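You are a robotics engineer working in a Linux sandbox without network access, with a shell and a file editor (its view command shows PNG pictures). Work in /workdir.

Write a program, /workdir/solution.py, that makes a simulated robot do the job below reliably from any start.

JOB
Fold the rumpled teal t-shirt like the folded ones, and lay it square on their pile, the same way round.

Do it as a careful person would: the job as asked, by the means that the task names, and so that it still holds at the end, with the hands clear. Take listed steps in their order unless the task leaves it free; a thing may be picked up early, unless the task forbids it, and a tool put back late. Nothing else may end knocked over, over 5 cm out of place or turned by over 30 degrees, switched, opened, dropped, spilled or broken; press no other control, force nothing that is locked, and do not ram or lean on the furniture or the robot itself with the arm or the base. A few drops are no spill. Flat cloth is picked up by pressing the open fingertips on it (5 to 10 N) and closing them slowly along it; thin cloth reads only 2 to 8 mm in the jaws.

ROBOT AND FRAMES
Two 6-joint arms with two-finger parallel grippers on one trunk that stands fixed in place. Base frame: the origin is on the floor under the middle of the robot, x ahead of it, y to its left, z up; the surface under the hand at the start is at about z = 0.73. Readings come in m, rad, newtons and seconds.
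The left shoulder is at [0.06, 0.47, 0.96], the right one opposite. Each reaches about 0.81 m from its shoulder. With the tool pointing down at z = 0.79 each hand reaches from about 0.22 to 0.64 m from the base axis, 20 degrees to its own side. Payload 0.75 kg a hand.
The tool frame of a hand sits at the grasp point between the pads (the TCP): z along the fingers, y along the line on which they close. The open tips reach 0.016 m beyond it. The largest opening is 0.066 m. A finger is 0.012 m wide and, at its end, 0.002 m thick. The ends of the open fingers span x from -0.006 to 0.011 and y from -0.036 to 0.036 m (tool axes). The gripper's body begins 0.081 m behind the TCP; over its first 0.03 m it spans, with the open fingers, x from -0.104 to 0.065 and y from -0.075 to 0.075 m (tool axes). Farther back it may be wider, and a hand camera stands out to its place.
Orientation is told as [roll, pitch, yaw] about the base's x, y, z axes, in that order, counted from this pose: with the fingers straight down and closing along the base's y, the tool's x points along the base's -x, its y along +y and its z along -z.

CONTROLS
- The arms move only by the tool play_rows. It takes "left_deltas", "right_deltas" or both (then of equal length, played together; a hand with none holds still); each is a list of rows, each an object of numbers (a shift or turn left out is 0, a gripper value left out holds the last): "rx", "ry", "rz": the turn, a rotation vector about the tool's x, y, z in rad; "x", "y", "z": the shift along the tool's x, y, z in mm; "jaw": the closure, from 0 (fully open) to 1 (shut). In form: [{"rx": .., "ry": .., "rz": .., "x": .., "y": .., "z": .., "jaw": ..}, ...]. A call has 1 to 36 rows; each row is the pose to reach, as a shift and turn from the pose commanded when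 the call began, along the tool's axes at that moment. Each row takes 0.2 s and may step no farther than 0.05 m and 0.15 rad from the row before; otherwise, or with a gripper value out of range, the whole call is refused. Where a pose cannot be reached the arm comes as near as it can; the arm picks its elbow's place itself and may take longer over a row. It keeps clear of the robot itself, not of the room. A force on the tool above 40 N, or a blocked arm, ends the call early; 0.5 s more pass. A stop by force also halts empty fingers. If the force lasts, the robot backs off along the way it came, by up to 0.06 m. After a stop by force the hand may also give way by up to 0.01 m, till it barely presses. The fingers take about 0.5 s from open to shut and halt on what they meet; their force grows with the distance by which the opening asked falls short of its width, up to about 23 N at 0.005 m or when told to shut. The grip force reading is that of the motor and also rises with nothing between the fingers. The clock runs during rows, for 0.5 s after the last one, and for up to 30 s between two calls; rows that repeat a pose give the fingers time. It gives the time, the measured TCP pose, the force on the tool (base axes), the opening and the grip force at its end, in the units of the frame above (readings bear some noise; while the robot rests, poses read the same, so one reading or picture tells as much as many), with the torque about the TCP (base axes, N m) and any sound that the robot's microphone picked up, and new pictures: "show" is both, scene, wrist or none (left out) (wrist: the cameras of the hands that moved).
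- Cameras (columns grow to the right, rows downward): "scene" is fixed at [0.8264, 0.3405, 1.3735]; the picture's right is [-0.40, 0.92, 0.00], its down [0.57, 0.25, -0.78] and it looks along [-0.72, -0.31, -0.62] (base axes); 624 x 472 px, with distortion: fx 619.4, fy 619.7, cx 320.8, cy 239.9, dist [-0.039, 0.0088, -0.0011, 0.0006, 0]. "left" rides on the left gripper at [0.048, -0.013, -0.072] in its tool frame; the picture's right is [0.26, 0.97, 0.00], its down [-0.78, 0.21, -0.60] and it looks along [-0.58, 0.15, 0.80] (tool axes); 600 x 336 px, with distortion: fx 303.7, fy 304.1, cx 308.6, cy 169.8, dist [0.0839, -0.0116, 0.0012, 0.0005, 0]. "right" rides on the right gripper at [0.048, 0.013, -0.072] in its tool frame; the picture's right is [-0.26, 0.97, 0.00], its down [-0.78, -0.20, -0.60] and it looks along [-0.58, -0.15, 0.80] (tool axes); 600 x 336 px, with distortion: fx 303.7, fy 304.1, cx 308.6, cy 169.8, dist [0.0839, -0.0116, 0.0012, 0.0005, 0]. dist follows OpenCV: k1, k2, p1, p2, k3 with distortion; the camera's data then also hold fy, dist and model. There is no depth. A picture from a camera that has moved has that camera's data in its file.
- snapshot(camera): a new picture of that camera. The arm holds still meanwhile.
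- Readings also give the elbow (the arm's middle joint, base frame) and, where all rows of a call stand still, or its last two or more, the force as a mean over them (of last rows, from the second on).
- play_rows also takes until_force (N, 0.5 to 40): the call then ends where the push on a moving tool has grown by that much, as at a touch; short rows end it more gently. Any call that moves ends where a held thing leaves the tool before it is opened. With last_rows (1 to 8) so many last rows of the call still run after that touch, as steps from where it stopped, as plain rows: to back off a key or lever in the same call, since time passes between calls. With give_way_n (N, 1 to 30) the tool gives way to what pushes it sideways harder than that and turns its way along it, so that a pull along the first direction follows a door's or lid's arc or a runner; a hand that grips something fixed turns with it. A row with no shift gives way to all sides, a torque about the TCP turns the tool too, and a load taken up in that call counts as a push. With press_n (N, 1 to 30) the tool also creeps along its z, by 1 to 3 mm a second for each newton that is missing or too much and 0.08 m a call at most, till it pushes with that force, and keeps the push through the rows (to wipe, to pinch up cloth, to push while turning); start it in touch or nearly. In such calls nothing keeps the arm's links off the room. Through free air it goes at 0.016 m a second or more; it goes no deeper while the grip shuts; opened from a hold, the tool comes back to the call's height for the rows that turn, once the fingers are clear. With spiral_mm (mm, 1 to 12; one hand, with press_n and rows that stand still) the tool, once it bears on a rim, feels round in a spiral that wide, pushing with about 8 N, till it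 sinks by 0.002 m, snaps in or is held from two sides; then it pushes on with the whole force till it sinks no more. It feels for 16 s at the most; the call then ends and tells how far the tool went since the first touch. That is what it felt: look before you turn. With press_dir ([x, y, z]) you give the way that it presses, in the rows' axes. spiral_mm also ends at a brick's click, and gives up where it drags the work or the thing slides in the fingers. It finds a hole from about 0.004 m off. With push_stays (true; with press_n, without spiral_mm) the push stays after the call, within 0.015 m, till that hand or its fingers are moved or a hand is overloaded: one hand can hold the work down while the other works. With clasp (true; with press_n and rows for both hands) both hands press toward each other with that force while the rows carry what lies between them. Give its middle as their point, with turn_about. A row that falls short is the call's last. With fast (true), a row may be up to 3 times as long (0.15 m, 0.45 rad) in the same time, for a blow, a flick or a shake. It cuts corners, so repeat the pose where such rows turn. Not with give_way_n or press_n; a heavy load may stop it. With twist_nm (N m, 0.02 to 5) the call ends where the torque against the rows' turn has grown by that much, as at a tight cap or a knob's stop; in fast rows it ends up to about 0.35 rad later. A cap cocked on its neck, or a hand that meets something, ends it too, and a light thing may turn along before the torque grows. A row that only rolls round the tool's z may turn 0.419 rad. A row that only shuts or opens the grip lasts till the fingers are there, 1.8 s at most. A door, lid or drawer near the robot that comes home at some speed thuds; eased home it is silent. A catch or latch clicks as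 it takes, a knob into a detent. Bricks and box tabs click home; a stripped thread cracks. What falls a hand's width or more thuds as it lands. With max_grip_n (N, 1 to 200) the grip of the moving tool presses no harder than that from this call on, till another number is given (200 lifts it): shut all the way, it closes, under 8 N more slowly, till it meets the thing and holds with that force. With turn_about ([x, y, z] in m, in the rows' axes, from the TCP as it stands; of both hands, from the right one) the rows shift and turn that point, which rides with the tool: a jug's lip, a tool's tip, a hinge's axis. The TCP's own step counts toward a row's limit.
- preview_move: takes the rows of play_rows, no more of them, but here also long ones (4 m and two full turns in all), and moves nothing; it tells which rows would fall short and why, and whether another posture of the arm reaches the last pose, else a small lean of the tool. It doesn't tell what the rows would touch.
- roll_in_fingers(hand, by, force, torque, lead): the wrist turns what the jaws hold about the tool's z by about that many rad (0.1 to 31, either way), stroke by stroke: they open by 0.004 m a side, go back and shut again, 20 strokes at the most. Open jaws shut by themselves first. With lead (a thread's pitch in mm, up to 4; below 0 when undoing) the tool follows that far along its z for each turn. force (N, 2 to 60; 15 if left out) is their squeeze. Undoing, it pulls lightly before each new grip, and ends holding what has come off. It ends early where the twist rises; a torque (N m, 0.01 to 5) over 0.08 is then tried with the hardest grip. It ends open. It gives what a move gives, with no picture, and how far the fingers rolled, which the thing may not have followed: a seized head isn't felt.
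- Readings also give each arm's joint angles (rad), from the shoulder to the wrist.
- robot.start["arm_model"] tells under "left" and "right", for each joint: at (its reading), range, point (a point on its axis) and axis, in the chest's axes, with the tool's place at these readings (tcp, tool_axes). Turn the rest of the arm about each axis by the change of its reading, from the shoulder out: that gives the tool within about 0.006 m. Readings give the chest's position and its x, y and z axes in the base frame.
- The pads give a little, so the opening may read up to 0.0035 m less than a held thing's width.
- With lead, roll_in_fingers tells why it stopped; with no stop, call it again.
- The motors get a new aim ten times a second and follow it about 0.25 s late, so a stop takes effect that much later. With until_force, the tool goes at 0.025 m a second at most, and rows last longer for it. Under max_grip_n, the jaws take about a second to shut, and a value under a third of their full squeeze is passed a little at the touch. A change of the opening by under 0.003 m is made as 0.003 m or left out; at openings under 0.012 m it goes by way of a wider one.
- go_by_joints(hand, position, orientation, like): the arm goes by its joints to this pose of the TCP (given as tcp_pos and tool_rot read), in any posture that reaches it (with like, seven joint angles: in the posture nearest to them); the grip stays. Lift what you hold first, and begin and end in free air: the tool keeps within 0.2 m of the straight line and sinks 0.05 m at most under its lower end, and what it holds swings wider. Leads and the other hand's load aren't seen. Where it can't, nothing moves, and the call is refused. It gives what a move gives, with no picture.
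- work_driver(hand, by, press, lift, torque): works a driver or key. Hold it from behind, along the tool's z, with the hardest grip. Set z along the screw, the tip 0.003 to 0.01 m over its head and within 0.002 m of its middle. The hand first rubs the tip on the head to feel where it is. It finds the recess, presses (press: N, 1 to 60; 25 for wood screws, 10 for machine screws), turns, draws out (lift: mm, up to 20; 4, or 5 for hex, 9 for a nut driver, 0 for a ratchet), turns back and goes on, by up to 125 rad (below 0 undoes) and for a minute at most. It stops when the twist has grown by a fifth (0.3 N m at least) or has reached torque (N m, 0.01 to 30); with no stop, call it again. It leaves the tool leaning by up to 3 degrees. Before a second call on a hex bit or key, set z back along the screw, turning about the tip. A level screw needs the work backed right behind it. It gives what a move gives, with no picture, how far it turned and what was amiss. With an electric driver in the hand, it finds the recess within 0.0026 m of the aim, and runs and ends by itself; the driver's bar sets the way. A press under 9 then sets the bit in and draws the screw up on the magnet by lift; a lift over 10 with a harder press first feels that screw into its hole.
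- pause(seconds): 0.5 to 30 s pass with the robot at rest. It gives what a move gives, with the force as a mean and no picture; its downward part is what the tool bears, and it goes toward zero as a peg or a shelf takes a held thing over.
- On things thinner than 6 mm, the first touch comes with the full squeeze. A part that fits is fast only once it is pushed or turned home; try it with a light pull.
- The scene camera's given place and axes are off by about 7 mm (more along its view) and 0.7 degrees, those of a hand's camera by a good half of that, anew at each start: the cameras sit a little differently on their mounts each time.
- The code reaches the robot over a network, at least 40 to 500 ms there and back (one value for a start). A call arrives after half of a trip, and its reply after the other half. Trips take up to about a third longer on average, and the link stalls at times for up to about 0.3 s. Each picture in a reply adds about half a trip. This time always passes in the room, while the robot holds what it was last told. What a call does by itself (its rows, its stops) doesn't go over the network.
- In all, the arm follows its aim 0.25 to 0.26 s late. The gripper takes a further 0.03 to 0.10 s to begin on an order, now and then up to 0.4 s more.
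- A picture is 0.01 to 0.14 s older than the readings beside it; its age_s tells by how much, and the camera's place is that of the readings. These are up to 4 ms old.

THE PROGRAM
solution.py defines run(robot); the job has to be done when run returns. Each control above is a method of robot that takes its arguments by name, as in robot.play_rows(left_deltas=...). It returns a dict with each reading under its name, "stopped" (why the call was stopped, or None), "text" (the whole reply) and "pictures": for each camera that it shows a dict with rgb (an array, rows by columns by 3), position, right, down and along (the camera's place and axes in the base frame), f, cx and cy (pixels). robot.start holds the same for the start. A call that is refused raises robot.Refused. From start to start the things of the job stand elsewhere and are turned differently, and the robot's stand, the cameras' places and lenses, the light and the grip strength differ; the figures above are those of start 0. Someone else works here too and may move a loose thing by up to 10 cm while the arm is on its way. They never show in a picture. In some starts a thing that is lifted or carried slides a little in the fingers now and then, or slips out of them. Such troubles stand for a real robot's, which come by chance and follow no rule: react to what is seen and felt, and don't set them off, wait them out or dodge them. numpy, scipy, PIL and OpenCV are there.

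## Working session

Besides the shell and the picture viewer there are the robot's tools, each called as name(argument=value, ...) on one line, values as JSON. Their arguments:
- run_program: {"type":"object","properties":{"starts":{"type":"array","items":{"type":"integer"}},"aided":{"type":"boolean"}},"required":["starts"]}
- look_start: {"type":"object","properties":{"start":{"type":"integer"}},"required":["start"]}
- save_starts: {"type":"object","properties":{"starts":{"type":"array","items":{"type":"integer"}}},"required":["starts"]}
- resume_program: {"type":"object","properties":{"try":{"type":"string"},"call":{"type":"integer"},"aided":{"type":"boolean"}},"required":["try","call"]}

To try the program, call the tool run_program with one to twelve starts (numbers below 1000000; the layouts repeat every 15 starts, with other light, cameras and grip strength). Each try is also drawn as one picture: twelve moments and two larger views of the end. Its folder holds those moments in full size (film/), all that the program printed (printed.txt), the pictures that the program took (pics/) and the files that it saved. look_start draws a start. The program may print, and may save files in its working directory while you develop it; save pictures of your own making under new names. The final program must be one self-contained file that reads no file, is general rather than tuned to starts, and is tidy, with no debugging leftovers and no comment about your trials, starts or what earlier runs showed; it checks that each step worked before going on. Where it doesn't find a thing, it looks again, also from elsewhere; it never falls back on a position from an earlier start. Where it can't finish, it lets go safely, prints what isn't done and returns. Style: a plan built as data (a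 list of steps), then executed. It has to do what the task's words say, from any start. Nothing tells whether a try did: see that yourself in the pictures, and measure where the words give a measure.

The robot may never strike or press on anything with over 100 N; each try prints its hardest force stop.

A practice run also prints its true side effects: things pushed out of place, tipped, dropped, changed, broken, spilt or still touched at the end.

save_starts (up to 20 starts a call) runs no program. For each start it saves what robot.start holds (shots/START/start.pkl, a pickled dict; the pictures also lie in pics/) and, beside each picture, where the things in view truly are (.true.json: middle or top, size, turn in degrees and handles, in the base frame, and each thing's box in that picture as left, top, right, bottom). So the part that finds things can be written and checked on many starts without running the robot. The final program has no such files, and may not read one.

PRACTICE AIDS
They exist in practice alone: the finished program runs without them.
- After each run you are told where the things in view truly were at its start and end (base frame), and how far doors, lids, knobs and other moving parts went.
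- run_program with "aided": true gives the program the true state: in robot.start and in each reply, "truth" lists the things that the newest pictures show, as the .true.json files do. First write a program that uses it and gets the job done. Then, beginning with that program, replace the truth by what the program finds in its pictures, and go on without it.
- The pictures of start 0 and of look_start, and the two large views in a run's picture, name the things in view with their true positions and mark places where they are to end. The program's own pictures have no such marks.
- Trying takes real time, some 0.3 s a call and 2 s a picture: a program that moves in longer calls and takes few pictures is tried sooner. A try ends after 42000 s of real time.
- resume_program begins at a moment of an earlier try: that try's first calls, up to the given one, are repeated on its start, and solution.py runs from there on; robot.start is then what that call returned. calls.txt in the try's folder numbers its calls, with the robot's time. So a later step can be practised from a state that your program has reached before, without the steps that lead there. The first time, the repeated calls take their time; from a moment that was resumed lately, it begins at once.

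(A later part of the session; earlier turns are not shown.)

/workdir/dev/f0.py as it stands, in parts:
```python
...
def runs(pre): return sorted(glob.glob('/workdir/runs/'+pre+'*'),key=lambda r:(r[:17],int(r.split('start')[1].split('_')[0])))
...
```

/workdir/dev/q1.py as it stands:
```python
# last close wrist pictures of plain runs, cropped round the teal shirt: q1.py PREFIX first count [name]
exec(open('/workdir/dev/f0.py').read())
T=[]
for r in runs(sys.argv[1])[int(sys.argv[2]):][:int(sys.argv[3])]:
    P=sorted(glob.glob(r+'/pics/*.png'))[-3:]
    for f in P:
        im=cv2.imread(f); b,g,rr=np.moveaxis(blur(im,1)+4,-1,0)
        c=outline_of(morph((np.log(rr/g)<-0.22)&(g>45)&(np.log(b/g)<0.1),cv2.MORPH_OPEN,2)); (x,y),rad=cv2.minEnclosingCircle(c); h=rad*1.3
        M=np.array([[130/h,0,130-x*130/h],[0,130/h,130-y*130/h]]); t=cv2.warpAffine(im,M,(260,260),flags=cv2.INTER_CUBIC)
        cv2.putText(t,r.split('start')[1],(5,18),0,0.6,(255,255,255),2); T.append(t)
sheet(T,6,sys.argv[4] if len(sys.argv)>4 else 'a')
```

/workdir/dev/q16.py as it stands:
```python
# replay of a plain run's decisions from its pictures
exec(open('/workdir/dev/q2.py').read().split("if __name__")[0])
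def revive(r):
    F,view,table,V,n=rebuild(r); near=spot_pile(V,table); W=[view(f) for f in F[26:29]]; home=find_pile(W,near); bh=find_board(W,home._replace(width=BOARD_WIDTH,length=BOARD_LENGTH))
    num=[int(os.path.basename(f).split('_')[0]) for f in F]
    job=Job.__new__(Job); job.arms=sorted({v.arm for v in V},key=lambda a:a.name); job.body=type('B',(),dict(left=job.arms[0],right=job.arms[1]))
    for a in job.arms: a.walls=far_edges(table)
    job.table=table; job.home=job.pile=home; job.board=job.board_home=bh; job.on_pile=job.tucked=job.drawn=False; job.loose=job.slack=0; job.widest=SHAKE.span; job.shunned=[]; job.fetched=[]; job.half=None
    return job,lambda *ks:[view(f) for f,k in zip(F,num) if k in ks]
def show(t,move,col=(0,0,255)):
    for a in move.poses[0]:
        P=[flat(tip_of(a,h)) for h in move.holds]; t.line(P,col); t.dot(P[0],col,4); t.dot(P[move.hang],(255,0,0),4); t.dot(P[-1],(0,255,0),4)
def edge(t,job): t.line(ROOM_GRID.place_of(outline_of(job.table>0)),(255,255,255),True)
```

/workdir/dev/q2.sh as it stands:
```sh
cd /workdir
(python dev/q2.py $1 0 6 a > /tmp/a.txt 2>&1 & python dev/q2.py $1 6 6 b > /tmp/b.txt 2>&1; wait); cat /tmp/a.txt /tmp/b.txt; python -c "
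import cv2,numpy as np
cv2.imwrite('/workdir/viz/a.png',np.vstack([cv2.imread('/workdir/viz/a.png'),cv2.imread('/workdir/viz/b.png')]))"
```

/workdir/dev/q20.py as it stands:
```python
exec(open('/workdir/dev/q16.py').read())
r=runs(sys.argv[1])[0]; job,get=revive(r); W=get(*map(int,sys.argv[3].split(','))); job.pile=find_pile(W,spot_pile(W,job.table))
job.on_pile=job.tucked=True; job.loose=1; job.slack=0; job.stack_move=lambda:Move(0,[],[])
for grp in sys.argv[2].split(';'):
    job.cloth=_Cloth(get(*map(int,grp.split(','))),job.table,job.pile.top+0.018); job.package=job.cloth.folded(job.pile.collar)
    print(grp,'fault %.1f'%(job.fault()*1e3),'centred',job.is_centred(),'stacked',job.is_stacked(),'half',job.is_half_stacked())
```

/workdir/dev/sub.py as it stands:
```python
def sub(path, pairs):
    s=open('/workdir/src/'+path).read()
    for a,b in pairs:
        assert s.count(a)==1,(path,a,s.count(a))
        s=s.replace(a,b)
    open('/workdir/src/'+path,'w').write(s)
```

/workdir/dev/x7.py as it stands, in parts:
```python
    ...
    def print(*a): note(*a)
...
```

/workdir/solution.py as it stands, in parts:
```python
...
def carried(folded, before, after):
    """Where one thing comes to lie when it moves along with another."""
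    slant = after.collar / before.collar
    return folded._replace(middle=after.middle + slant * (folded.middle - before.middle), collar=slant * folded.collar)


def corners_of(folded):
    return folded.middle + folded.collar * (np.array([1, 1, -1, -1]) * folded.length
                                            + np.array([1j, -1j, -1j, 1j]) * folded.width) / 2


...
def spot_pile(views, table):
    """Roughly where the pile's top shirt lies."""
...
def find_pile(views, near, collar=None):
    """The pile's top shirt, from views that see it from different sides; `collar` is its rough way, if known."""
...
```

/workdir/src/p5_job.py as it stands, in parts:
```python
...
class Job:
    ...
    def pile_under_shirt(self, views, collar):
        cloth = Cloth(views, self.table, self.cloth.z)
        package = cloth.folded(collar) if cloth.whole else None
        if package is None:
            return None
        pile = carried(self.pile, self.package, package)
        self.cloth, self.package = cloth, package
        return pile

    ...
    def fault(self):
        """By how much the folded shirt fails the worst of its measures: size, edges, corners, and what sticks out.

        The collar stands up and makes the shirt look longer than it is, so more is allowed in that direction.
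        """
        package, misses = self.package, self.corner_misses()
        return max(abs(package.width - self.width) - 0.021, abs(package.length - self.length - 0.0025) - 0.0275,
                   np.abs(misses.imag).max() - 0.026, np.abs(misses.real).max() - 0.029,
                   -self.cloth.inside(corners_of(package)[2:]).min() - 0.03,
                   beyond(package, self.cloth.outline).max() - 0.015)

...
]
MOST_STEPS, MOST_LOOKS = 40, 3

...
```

```bash
cd /workdir; grep -v "^  File\|^    " runs/056_start413/printed.txt | cat -n | head -70; ls runs/056_start413/pics | grep png | sed 's/.png//;s/_left/L/;s/_right/R/' | tr '\n' ' ' | sed -E 's/([0-9]+)L [0-9]+R/\1B/g'
```

```text
     1	shake it out until its hem shows
     2	  setback: the shirt slipped out of one hand
     3	shake it out until its hem shows
     4	string it out if nothing else helped
     5	shake it out until its hem shows
     6	shake it by other corners if the first pair did not help
     7	lay it flat and face up
     8	  setback: the hands cannot do that from here
     9	shake it out until its hem shows
    10	string it out if nothing else helped
    11	shake it out until its hem shows
    12	  setback: the shirt seems to have been moved
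    13	shake it out until its hem shows
    14	string it out if nothing else helped
    15	shake it out until its hem shows
    16	bring the shirt within reach of both hands
    17	shake it out until its hem shows
    18	string it out if nothing else helped
    19	shake it out until its hem shows
    20	string it out if nothing else helped
    21	shake it out until its hem shows
    22	lay it flat and face up
    23	lay it flat and face up
    24	fold it in half
    25	draw the pile within reach of both hands
    26	draw the pile within reach of both hands
    27	lay it on the pile with one side folded under
    28	fold the other side under
    29	lay it on the pile with one side folded under
    30	fold the other side under
    31	bring the shirt within reach of both hands
    32	bring the shirt within reach of both hands
    33	shake it out until its hem shows
    34	  setback: the shirt slipped out of one hand
    35	shake it out until its hem shows
    36	  setback: the shirt slipped out of one hand
    37	string it out if nothing else helped
    38	shake it out until its hem shows
    39	shake it by other corners if the first pair did not help
    40	shake it out until its hem shows
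    41	lay it flat and face up
    42	lay it flat and face up
    43	fold it in half
    44	draw the pile within reach of both hands
    45	lay it on the pile with one side folded under
    46	Traceback (most recent call last):
    47	AttributeError: 'NoneType' object has no attribute 'collar'
000B 000_scene 001B 002B 004B 005B 006B 008B 009B 010B 012B 013B 015B 016B 017B 022R 023R 025R 026B 028B 029B 032B 045B 047B 048B 051B 060B 061B 062B 065L 071B 073B 074B 077L 083B 084B 085B 088B 096B 097B 099B 101B 109B 111B 112B 113B 114B 115B 118B 126B 127B 128B 131L 137B 138B 139B 141L 147B 148B 149B 152B 154B 155B 156B 159B 166B 167B 169B 171L 177B 178B 179B 181L 187B 188B 189B 191B 199B 200B 201B 204L 209B 210B 211B 213B 221B 222B 223B 226L 231B 232B 233B 235L 241B 242B 243B 245B 253B 254B 255B 257L 263B 264B 265B 267L 273B 274B 275B 277B 284B 285B 287B 289B 294B 295B 296B 298B 304B 305B 306B 308B 314B 315B 316B 317R 318R 319R 325R 326R 328R 336R 337R 338R 345R 346R 347R 353R 354R 355R 361R 362R 364R 370R 371R 372R 373B 374B 375B 376R 377R 378R 385R 386R 387R 393R 394R 395R 396B 397B 398B 401B 408R 409R 410R 412B 418R 419R 420R 422B 429R 430R 431R 433B 439R 440R 441R 443R 449R 450R 451R 452R 453R 454B 455B 456B 457R 458R 459R 465R 467R 468R 474R 475R 476R 482R 483R 484R 491R 492R 493R 499R 500R 501R 502B 503B 504B 506B 517B 518B 519B 522B 532B 533B 534B 536R 542B 543B 544B 546R 551B 552B 553B 555B 562B 563B 564B 567B 572B 573B 574B 576B 583B 584B 585B 587B 592B 593B 594B 597B 602B 603B 604B 606B 611B 612B 613B 614R 615R 616R 622R 623R 624R 633R 634R 635R 636B 637B 638B 640B 646R 647R 648R 
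```

View /workdir/runs/056_start413/film.png

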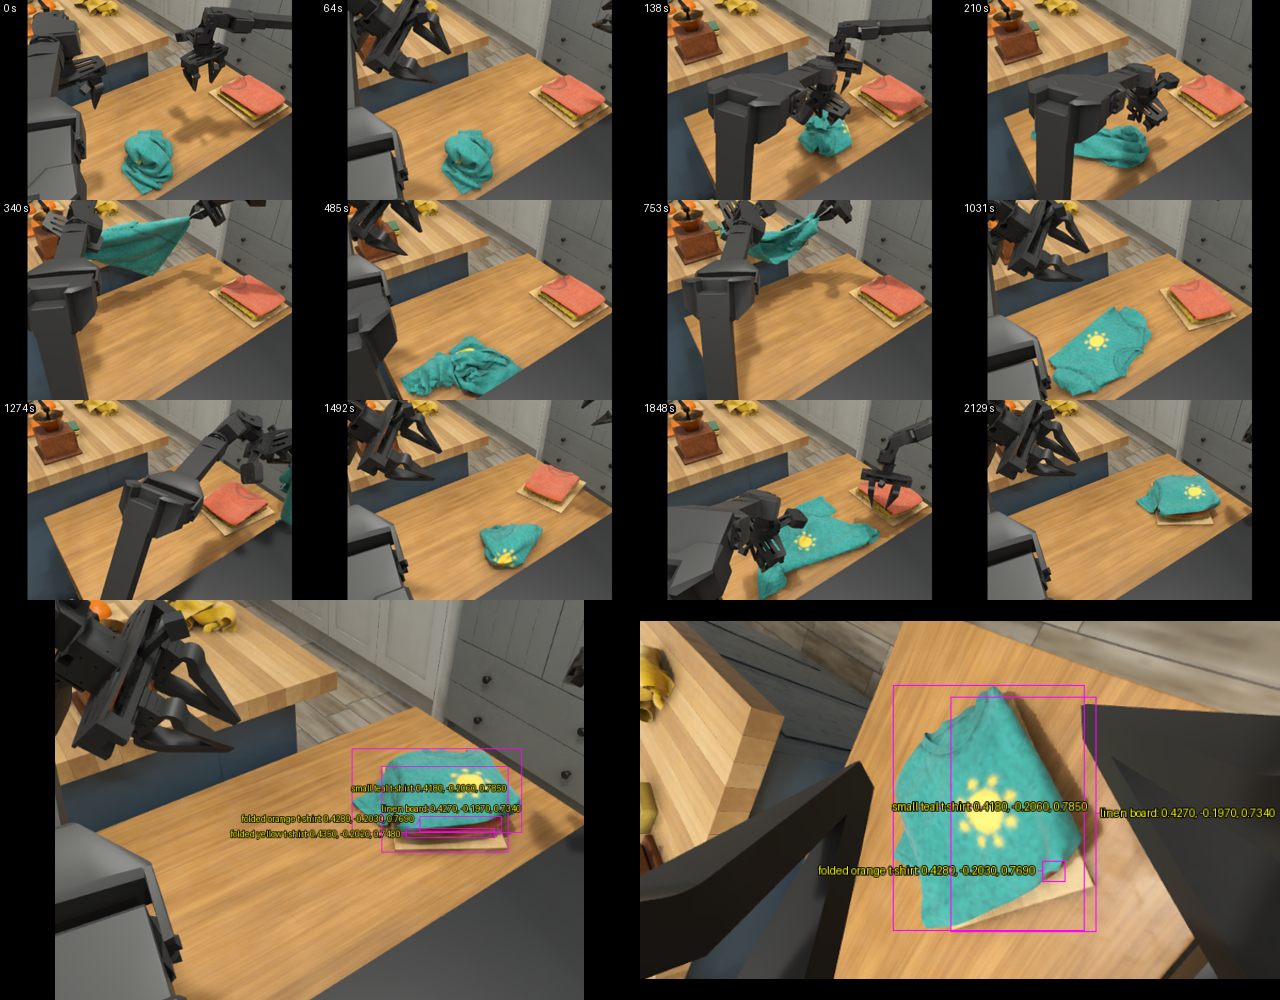

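```bash
cd /workdir && (python dev/q20.py 056_start413 "418,419,420;439,440,441" 393,394,395 & python dev/q17.py 056_start413 "t396,397,398;408,409,410;418,419,420;429,430,431;439,440,441" a 393,394,395; wait)
```

```text
418,419,420 fault 26.3 centred True stacked False half False
439,440,441 fault 10.1 centred True stacked False half False
t396,397,398 len 232 bow 2 w 164 172
408,409,410 print 0 42 f 44 252x223
418,419,420 print -1 -12 f 25 140x219
429,430,431 print 20 91 f 34 241x217
439,440,441 print 13 32 f 9 160x218
```

View /workdir/viz/a.png

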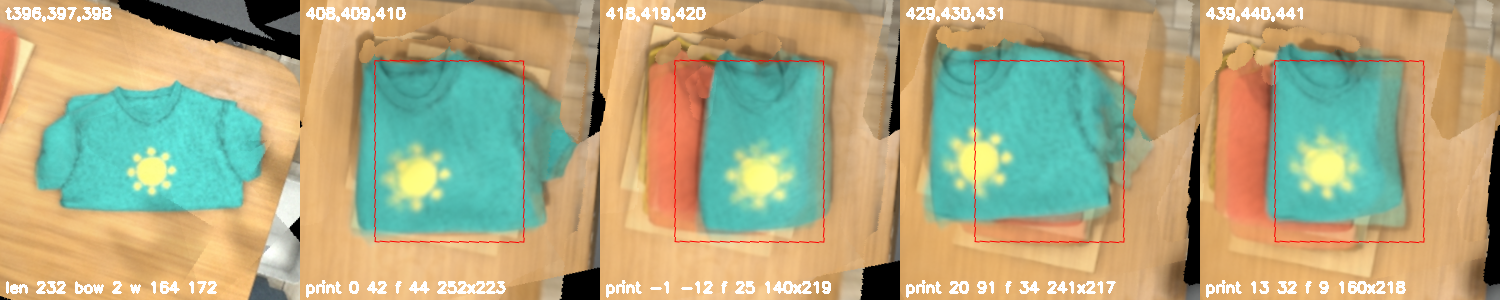

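```bash
cd /workdir && python - <<'EOF'
exec(open('/workdir/dev/sub.py').read())
sub('p5_job.py',[
('corners_of(package)[2:]).min() - 0.03,','corners_of(package)[2:]).min() - 0.036,'),
('pile = carried(self.pile, self.package, package)','pile = carried(self.pile, self.package or package, package)'),
('MOST_STEPS, MOST_LOOKS = 40, 3','MOST_STEPS, MOST_LOOKS = 22, 3'),
])
EOF
cat src/p*.py > solution.py; awk 'length>120' solution.py | wc -l; cp -r src src_s19
cat > dev/q21.py <<'EOF'
exec(open('/workdir/dev/q16.py').read())
job,get=revive(runs('056_start413')[0]); W=get(633,634,635); job.pile=find_pile(W,spot_pile(W,job.table))
job.cloth=_Cloth(get(636,637,638),job.table); job.package=None; job.on_pile=True
print(job.pile_under_shirt(get(646,647,648),job.pile.collar)); print(job.pile)
EOF
timeout 100 python dev/q21.py
```

```text
0
Traceback (most recent call last):
  File "/workdir/dev/q21.py", line 4, in <module>
    print(job.pile_under_shirt(get(646,647,648),job.pile.collar)); print(job.pile)
          ~~~~~~~~~~~~~~~~~~~~^^^^^^^^^^^^^^^^^^^^^^^^^^^^^^^^^^
  File "<string>", line 1406, in pile_under_shirt
TypeError: Cloth() takes from 1 to 2 positional arguments but 3 were given
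```

run_program(starts=[420,421,422,424,425,426,427,428,429,430,432,434])

```text
start 420: the program ran to its end; ended at 797 s after 191 calls; force stops 0; side effects: none; picture: runs/057_start420/film.png
truly, at the start (base frame, m): small teal t-shirt middle [0.417, 0.136, 0.762], its own corners (two of the hem, then the upper outer ends) [[0.346, 0.1, 0.731], [0.409, 0.137, 0.731], [0.502, 0.066, 0.731], [0.335, 0.184, 0.731]], the middle of its top edge [0.503, 0.15, 0.735], 20% lying open
truly, at the end (base frame, m): small teal t-shirt middle [0.772, -0.237, 0.793], its own corners (two of the hem, then the upper outer ends) [[0.78, -0.169, 0.802], [0.853, -0.197, 0.789], [0.781, -0.206, 0.781], [0.78, -0.178, 0.78]], the middle of its top edge [0.853, -0.149, 0.781], 30% lying open
truly, parts that move: coffee mill drawer slides from 0 (shut) to 70 (open) mm: -0 at the start, -0 to -0 on the way, -0 at the end
shake it out until its hem shows
lay it flat and face up
fold it in half
draw the pile within reach of both hands
lay it on the pile with one side folded under
fold the other side under
pat it flat
slide the pile back to its place
Done: the shirt lies folded on the pile.

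start 421: the program ran to its end; ended at 529 s after 130 calls; force stops 0; side effects: none; picture: runs/057_start421/film.png
truly, at the start (base frame, m): small teal t-shirt middle [0.434, 0.141, 0.762], its own corners (two of the hem, then the upper outer ends) [[0.355, 0.149, 0.731], [0.428, 0.145, 0.731], [0.468, 0.035, 0.731], [0.392, 0.225, 0.731]], the middle of its top edge [0.514, 0.105, 0.735], 21% lying open
truly, at the end (base frame, m): small teal t-shirt middle [0.408, -0.362, 0.794], its own corners (two of the hem, then the upper outer ends) [[0.438, -0.319, 0.785], [0.495, -0.362, 0.781], [0.42, -0.323, 0.78], [0.425, -0.302, 0.789]], the middle of its top edge [0.524, -0.356, 0.785], 29% lying open
truly, parts that move: coffee mill drawer slides from 0 (shut) to 70 (open) mm: -0 at the start, -0 to -0 on the way, -0 at the end
shake it out until its hem shows
lay it flat and face up
fold it in half
draw the pile within reach of both hands
lay it on the pile with one side folded under
fold the other side under
pat it flat
slide the pile back to its place
Done: the shirt lies folded on the pile.

start 422: the program ran to its end; ended at 694 s after 178 calls; force stops 1, the hardest at 40 N; side effects: none; picture: runs/057_start422/film.png
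truly, at the start (base frame, m): small teal t-shirt middle [0.329, -0.015, 0.762], its own corners (two of the hem, then the upper outer ends) [[0.251, -0.007, 0.731], [0.323, -0.011, 0.731], [0.362, -0.121, 0.731], [0.288, 0.07, 0.731]], the middle of its top edge [0.408, -0.051, 0.735], 21% lying open
truly, at the end (base frame, m): small teal t-shirt middle [0.369, -0.511, 0.792], its own corners (two of the hem, then the upper outer ends) [[0.457, -0.465, 0.781], [0.451, -0.523, 0.782], [0.408, -0.475, 0.78], [0.381, -0.487, 0.794]], the middle of its top edge [0.486, -0.508, 0.78], 29% lying open
truly, parts that move: pepper mill crank turns from 0 (shut) to 360 (open) degrees: 0 at the start, 0 to 0 on the way, 0 at the end; coffee mill drawer slides from 0 (shut) to 70 (open) mm: -0 at the start, -0 to -0 on the way, -0 at the end; coffee mill crank turns from 0 (shut) to 360 (open) degrees: -0 at the start, -0 to -0 on the way, -0 at the end
shake it out until its hem shows
lay it flat and face up
fold it in half
draw the pile within reach of both hands
lay it on the pile with one side folded under
fold the other side under
pat it flat
slide the pile back to its place
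Done: the shirt lies folded on the pile.

start 424: the program ran to its end; ended at 801 s after 230 calls; force stops 1, the hardest at 40 N; side effects: none; picture: runs/057_start424/film.png
truly, at the start (base frame, m): small teal t-shirt middle [0.448, -0.013, 0.762], its own corners (two of the hem, then the upper outer ends) [[0.386, -0.063, 0.731], [0.441, -0.014, 0.731], [0.546, -0.064, 0.731], [0.359, 0.017, 0.731]], the middle of its top edge [0.529, 0.017, 0.735], 21% lying open
truly, at the end (base frame, m): small teal t-shirt middle [0.798, -0.366, 0.792], its own corners (two of the hem, then the upper outer ends) [[0.828, -0.294, 0.786], [0.878, -0.332, 0.783], [0.772, -0.323, 0.78], [0.814, -0.309, 0.781]], the middle of its top edge [0.887, -0.292, 0.781], 30% lying open
truly, parts that move: coffee mill drawer slides from 0 (shut) to 70 (open) mm: -0 at the start, -0 to -0 on the way, -0 at the end; pepper mill crank turns from 0 (shut) to 360 (open) degrees: 0 at the start, 0 to 0 on the way, 0 at the end
shake it out until its hem shows
lay it flat and face up
fold it in half
draw the pile within reach of both hands
lay it on the pile with one side folded under
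fold the other side under
pat it flat
slide the pile back to its place
Done: the shirt lies folded on the pile.

start 425: the program ran to its end; ended at 553 s after 151 calls; force stops 0; side effects: none; picture: runs/057_start425/film.png
truly, at the start (base frame, m): small teal t-shirt middle [0.391, 0.019, 0.762], its own corners (two of the hem, then the upper outer ends) [[0.316, -0.006, 0.731], [0.384, 0.02, 0.731], [0.465, -0.064, 0.731], [0.319, 0.079, 0.731]], the middle of its top edge [0.478, 0.018, 0.735], 21% lying open; folded orange t-shirt middle [0.378, -0.513, 0.769], turned -88.0 degrees; folded yellow t-shirt middle [0.388, -0.508, 0.748], turned -91.0 degrees; linen board middle [0.383, -0.508, 0.734], turned -89.0 degrees
truly, at the end (base frame, m): small teal t-shirt middle [0.404, -0.507, 0.792], its own corners (two of the hem, then the upper outer ends) [[0.496, -0.421, 0.789], [0.49, -0.529, 0.781], [0.408, -0.478, 0.781], [0.421, -0.475, 0.79]], the middle of its top edge [0.514, -0.504, 0.778], 29% lying open
truly, parts that move: coffee mill drawer slides from 0 (shut) to 70 (open) mm: -0 at the start, -0 to -0 on the way, -0 at the end
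shake it out until its hem shows
lay it flat and face up
fold it in half
draw the pile within reach of both hands
lay it on the pile with one side folded under
fold the other side under
pat it flat
slide the pile back to its place
Done: the shirt lies folded on the pile.

start 426: the program ran to its end; ended at 746 s after 201 calls; force stops 1, the hardest at 47 N; side effects: none; picture: runs/057_start426/film.png
truly, at the start (base frame, m): small teal t-shirt middle [0.402, 0.015, 0.762], its own corners (two of the hem, then the upper outer ends) [[0.325, 0.035, 0.731], [0.396, 0.02, 0.731], [0.419, -0.094, 0.731], [0.373, 0.105, 0.731]], the middle of its top edge [0.475, -0.032, 0.735], 21% lying open; folded orange t-shirt middle [0.381, -0.512, 0.769], turned -91.0 degrees; folded yellow t-shirt middle [0.391, -0.51, 0.748], turned -94.0 degrees; linen board middle [0.386, -0.507, 0.734], turned -92.0 degrees
truly, at the end (base frame, m): small teal t-shirt middle [0.377, -0.524, 0.794], its own corners (two of the hem, then the upper outer ends) [[0.391, -0.448, 0.781], [0.447, -0.558, 0.797], [0.395, -0.517, 0.798], [0.423, -0.466, 0.785]], the middle of its top edge [0.496, -0.514, 0.781], 30% lying open
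truly, parts that move: pepper mill crank turns from 0 (shut) to 360 (open) degrees: 0 at the start, 0 to 0 on the way, 0 at the end
shake it out until its hem shows
lay it flat and face up
fold it in half
draw the pile within reach of both hands
lay it on the pile with one side folded under
fold the other side under
pat it flat
slide the pile back to its place
Done: the shirt lies folded on the pile.

start 427: the program ran to its end; ended at 796 s after 195 calls; force stops 0; side effects: none; picture: runs/057_start427/film.png
truly, at the start (base frame, m): small teal t-shirt middle [0.47, -0.016, 0.762], its own corners (two of the hem, then the upper outer ends) [[0.445, -0.091, 0.731], [0.464, -0.021, 0.731], [0.58, -0.005, 0.731], [0.378, -0.039, 0.731]], the middle of its top edge [0.521, 0.054, 0.735], 21% lying open
truly, at the end (base frame, m): small teal t-shirt middle [0.775, -0.372, 0.794], its own corners (two of the hem, then the upper outer ends) [[0.846, -0.288, 0.781], [0.845, -0.363, 0.784], [0.839, -0.398, 0.781], [0.816, -0.383, 0.787]], the middle of its top edge [0.853, -0.292, 0.794], 26% lying open
truly, parts that move: coffee mill drawer slides from 0 (shut) to 70 (open) mm: -0 at the start, -0 to -0 on the way, -0 at the end; pepper mill crank turns from 0 (shut) to 360 (open) degrees: 0 at the start, 0 to 0 on the way, 0 at the end
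shake it out until its hem shows
lay it flat and face up
lay it flat and face up
fold it in half
draw the pile within reach of both hands
lay it on the pile with one side folded under
fold the other side under
pat it flat
slide the pile back to its place
Done: the shirt lies folded on the pile.

start 428: the program ran to its end; ended at 529 s after 154 calls; force stops 0; side effects: none; picture: runs/057_start428/film.png
truly, at the start (base frame, m): small teal t-shirt middle [0.351, 0.192, 0.762], its own corners (two of the hem, then the upper outer ends) [[0.275, 0.168, 0.731], [0.343, 0.194, 0.731], [0.422, 0.108, 0.731], [0.279, 0.253, 0.731]], the middle of its top edge [0.437, 0.19, 0.735], 21% lying open; folded orange t-shirt middle [0.37, -0.31, 0.769], turned -89.0 degrees; folded yellow t-shirt middle [0.38, -0.305, 0.748], turned -91.0 degrees; linen board middle [0.375, -0.305, 0.734], turned -90.0 degrees
truly, at the end (base frame, m): small teal t-shirt middle [0.37, -0.314, 0.791], its own corners (two of the hem, then the upper outer ends) [[0.456, -0.27, 0.782], [0.446, -0.313, 0.781], [0.384, -0.281, 0.781], [0.396, -0.264, 0.781]], the middle of its top edge [0.484, -0.316, 0.781], 29% lying open; folded orange t-shirt middle [0.372, -0.312, 0.769], turned -86.0 degrees
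truly, parts that move: coffee mill drawer slides from 0 (shut) to 70 (open) mm: -0 at the start, -0 to -0 on the way, -0 at the end
shake it out until its hem shows
lay it flat and face up
fold it in half
draw the pile within reach of both hands
lay it on the pile with one side folded under
fold the other side under
pat it flat
slide the pile back to its place
Done: the shirt lies folded on the pile.

start 429: the program ran to its end; ended at 590 s after 165 calls; force stops 0; side effects: none; picture: runs/057_start429/film.png
truly, at the start (base frame, m): small teal t-shirt middle [0.415, 0.014, 0.762], its own corners (two of the hem, then the upper outer ends) [[0.336, 0.024, 0.731], [0.409, 0.018, 0.731], [0.445, -0.093, 0.731], [0.375, 0.1, 0.731]], the middle of its top edge [0.493, -0.024, 0.735], 21% lying open; folded orange t-shirt middle [0.374, -0.509, 0.769], turned -94.0 degrees; folded yellow t-shirt middle [0.384, -0.51, 0.748], turned -96.0 degrees; linen board middle [0.38, -0.505, 0.734], turned -95.0 degrees
truly, at the end (base frame, m): small teal t-shirt middle [0.36, -0.515, 0.793], its own corners (two of the hem, then the upper outer ends) [[0.397, -0.462, 0.784], [0.434, -0.561, 0.793], [0.366, -0.5, 0.79], [0.409, -0.459, 0.781]], the middle of its top edge [0.481, -0.52, 0.781], 30% lying open
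truly, parts that move: coffee mill drawer slides from 0 (shut) to 70 (open) mm: -0 at the start, -0 to -0 on the way, -0 at the end
shake it out until its hem shows
lay it flat and face up
fold it in half
draw the pile within reach of both hands
lay it on the pile with one side folded under
fold the other side under
pat it flat
slide the pile back to its place
Done: the shirt lies folded on the pile.

start 430: the program ran to its end; ended at 574 s after 140 calls; force stops 0; side effects: none; picture: runs/057_start430/film.png
truly, at the start (base frame, m): small teal t-shirt middle [0.431, 0.09, 0.762], its own corners (two of the hem, then the upper outer ends) [[0.356, 0.118, 0.731], [0.426, 0.096, 0.731], [0.436, -0.02, 0.731], [0.412, 0.183, 0.731]], the middle of its top edge [0.498, 0.036, 0.735], 21% lying open; folded orange t-shirt middle [0.479, -0.411, 0.769], turned -93.0 degrees; folded yellow t-shirt middle [0.489, -0.411, 0.748], turned -95.0 degrees; linen board middle [0.484, -0.407, 0.734], turned -94.0 degrees
truly, at the end (base frame, m): small teal t-shirt middle [0.473, -0.419, 0.795], its own corners (two of the hem, then the upper outer ends) [[0.49, -0.323, 0.78], [0.558, -0.455, 0.781], [0.502, -0.387, 0.78], [0.527, -0.389, 0.785]], the middle of its top edge [0.582, -0.422, 0.783], 27% lying open
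shake it out until its hem shows
lay it flat and face up
fold it in half
draw the pile within reach of both hands
lay it on the pile with one side folded under
fold the other side under
pat it flat
slide the pile back to its place
Done: the shirt lies folded on the pile.

start 432: the program ran to its end; ended at 839 s after 231 calls; force stops 0; side effects: none; picture: runs/057_start432/film.png
truly, at the start (base frame, m): small teal t-shirt middle [0.343, -0.004, 0.762], its own corners (two of the hem, then the upper outer ends) [[0.264, 0.002, 0.731], [0.337, 0.0, 0.731], [0.379, -0.109, 0.731], [0.299, 0.079, 0.731]], the middle of its top edge [0.423, -0.038, 0.735], 20% lying open
truly, at the end (base frame, m): small teal t-shirt middle [0.376, -0.519, 0.792], its own corners (two of the hem, then the upper outer ends) [[0.404, -0.506, 0.788], [0.411, -0.543, 0.793], [0.395, -0.487, 0.78], [0.435, -0.498, 0.781]], the middle of its top edge [0.502, -0.524, 0.781], 34% lying open
shake it out until its hem shows
lay it flat and face up
lay it flat and face up
  setback: the hands cannot do that from here
shake it by other corners if the first pair did not help
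  setback: the shirt slipped out
shake it by other corners if the first pair did not help
shake it out until its hem shows
shake it by other corners if the first pair did not help
lay it flat and face up
fold it in half
draw the pile within reach of both hands
lay it on the pile with one side folded under
fold the other side under
pat it flat
slide the pile back to its place
Done: the shirt lies folded on the pile.

start 434: the program ran to its end; ended at 605 s after 143 calls; force stops 0; side effects: none; picture: runs/057_start434/film.png
truly, at the start (base frame, m): small teal t-shirt middle [0.448, -0.113, 0.762], its own corners (two of the hem, then the upper outer ends) [[0.377, -0.147, 0.731], [0.441, -0.112, 0.731], [0.532, -0.186, 0.731], [0.368, -0.063, 0.731]], the middle of its top edge [0.534, -0.102, 0.735], 21% lying open
truly, at the end (base frame, m): small teal t-shirt middle [0.446, -0.571, 0.791], its own corners (two of the hem, then the upper outer ends) [[0.538, -0.53, 0.787], [0.525, -0.57, 0.781], [0.433, -0.537, 0.784], [0.488, -0.572, 0.79]], the middle of its top edge [0.56, -0.577, 0.779], 29% lying open
shake it out until its hem shows
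lay it flat and face up
fold it in half
draw the pile within reach of both hands
lay it on the pile with one side folded under
fold the other side under
pat it flat
slide the pile back to its place
Done: the shirt lies folded on the pile.
```

```bash
cd /workdir && cat src/p*.py | cmp - solution.py && cmp solution.py runs/057_start420/solution.py && echo "solution.py = tested build"; sed -i 's/^job,get=revive/Cloth=_Cloth\njob,get=revive/' dev/q21.py; timeout 100 python dev/q21.py; timeout 400 bash dev/q2.sh 057 2>&1 | tail -14; timeout 60 python dev/q1.py 057 0 12 b
```

```text
solution.py = tested build
Folded(middle=np.complex128(0.4281300554449551-0.201465172104962j), collar=np.complex128(0.8660254037844387-0.49999999999999994j), width=np.float64(0.1775438202502983), length=np.float64(0.21605181358882203), top=np.float64(0.779))
Folded(middle=np.complex128(0.4281300554449551-0.201465172104962j), collar=np.complex128(0.8660254037844387-0.49999999999999994j), width=np.float64(0.1775438202502983), length=np.float64(0.21605181358882203), top=np.float64(0.779))
420 cal 26 hem -1 neck -12 R 3 L 3 | size 191x214 turn 1 out 2 | ctr (0.767-0.235j) board 9mm 6deg pile 9mm rel -2j
421 cal 26 hem -5 neck -9 R 4 L 2 | size 189x214 turn -2 out 2 | ctr (0.412-0.357j) board 10mm 12deg pile 6mm rel (3-0j)
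422 cal 26 hem -4 neck -4 R -2 L 13 | size 195x219 turn -2 out 5 | ctr (0.378-0.508j) board 9mm -5deg pile 15mm rel (5-4j)
424 cal 26 hem 6 neck -15 R 8 L -1 | size 193x209 turn -4 out 5 | ctr (0.798-0.363j) board 1mm 3deg pile 9mm rel (7-2j)
425 cal 26 hem -4 neck -9 R 5 L 10 | size 200x209 turn -1 out 4 | ctr (0.412-0.507j) board 19mm 5deg pile 30mm rel (12-4j)
426 cal 26 hem -3 neck -4 R -2 L 6 | size 190x220 turn -0 out 2 | ctr (0.376-0.524j) board 6mm 6deg pile 13mm rel (3-5j)
427 cal 26 hem -10 neck 0 R -19 L 11 | size 179x213 turn -1 out 4 | ctr (0.773-0.368j) board 6mm 4deg pile 9mm rel (4-11j)
428 cal 26 hem -10 neck -2 R 7 L 1 | size 195x216 turn -1 out 2 | ctr (0.375-0.317j) board 4mm 1deg pile 7mm rel (7-2j)
429 cal 26 hem -3 neck -2 R 3 L 4 | size 194x219 turn 2 out 4 | ctr (0.374-0.51j) board 9mm -0deg pile 8mm rel (3-3j)
430 cal 26 hem -4 neck -15 R -7 L 3 | size 181x209 turn -0 out 2 | ctr (0.478-0.419j) board 9mm -4deg pile 14mm rel (3-5j)
432 cal 26 hem 12 neck 2 R 10 L 11 | size 206x233 turn 0 out 10 | ctr (0.384-0.516j) board None pile 14mm rel (12-2j)
434 cal 26 hem -3 neck -8 R 6 L 5 | size 188x216 turn -4 out 3 | ctr (0.444-0.574j) board 17mm 5deg pile 31mm rel (12-5j)
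```

View /workdir/viz/a.png

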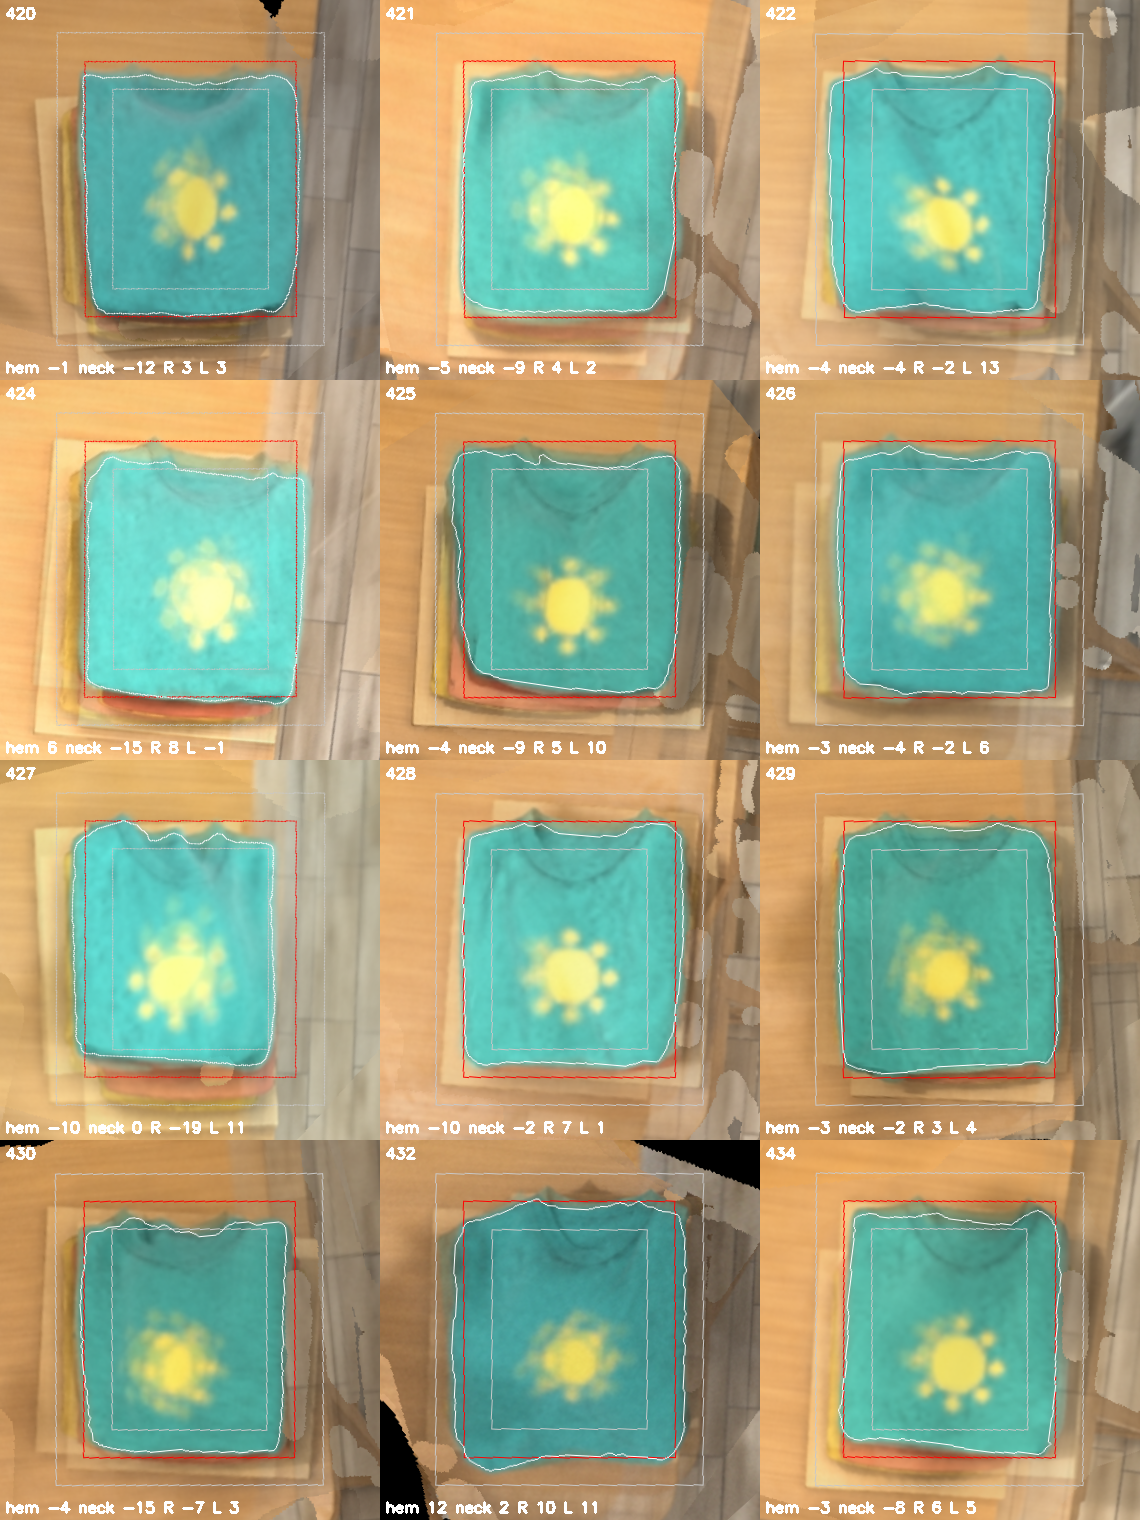

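View /workdir/viz/b.png

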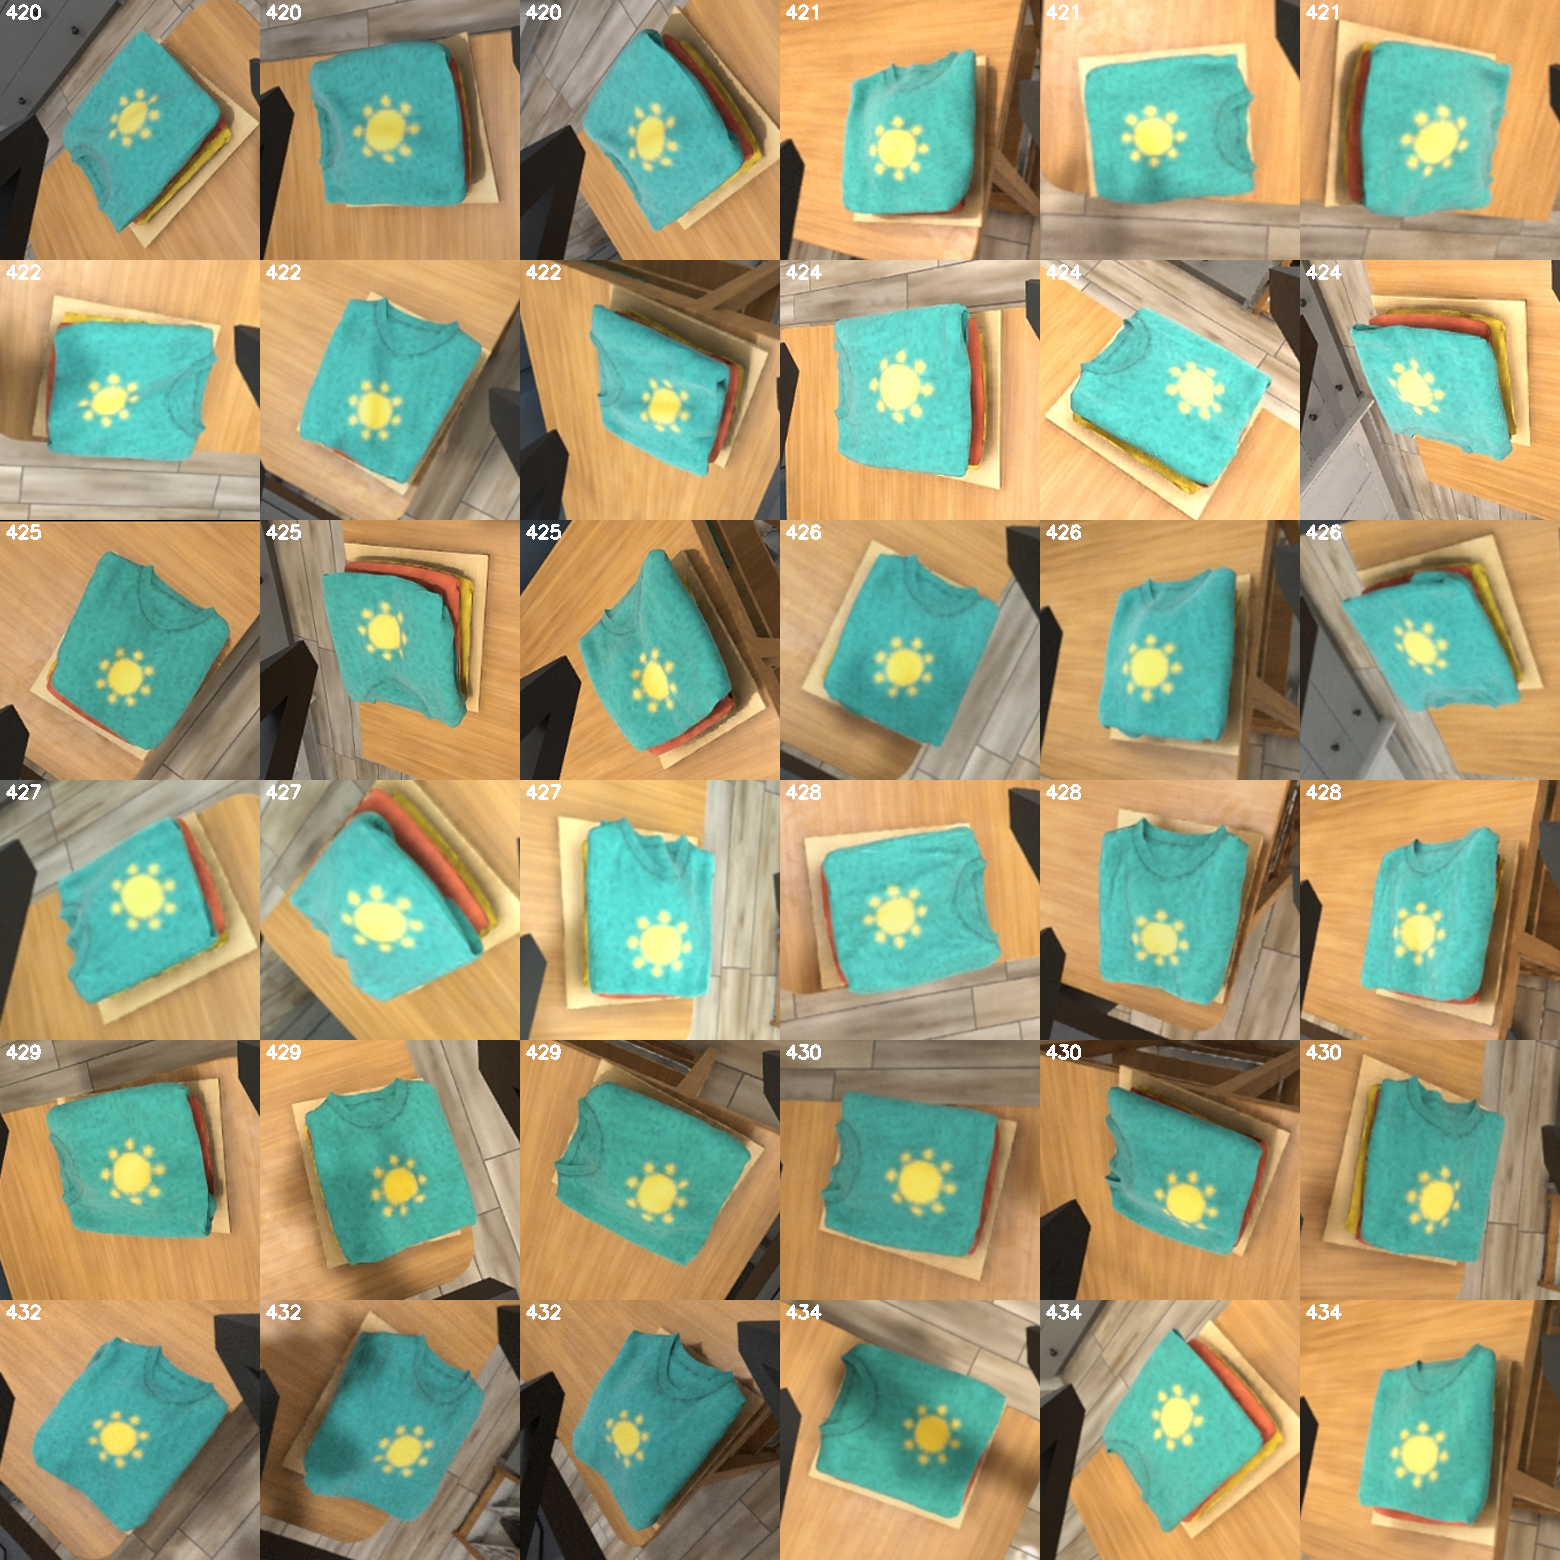

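```bash
cd /workdir && sed -i 's/^MOST_STEPS, MOST_LOOKS = 22, 3/MOST_STEPS, MOST_LOOKS = 60, 3/' src/p5_job.py && cat src/p*.py > solution.py && cp -r src src_s20 && diff runs/057_start420/solution.py solution.py; python -c "
import runpy; g=runpy.run_path('solution.py'); print('loads; run:', callable(g['run']), 'steps:', len(g['PLAN']), 'limit:', g['MOST_STEPS'])"; echo "long lines: $(awk 'length>120' solution.py | wc -l)"; grep -nE "open\(|pickle|imread|imwrite|truth|np\.load|debug|TODO" solution.py; echo "most steps in a try: $(for f in runs/057_*/printed.txt; do grep -vc '^  setback\|^Done' $f; done | sort -n | tail -1)"
```

```text
1980c1980
< MOST_STEPS, MOST_LOOKS = 22, 3
---
> MOST_STEPS, MOST_LOOKS = 60, 3
loads; run: True steps: 11 limit: 60
long lines: 0
most steps in a try: 14
```

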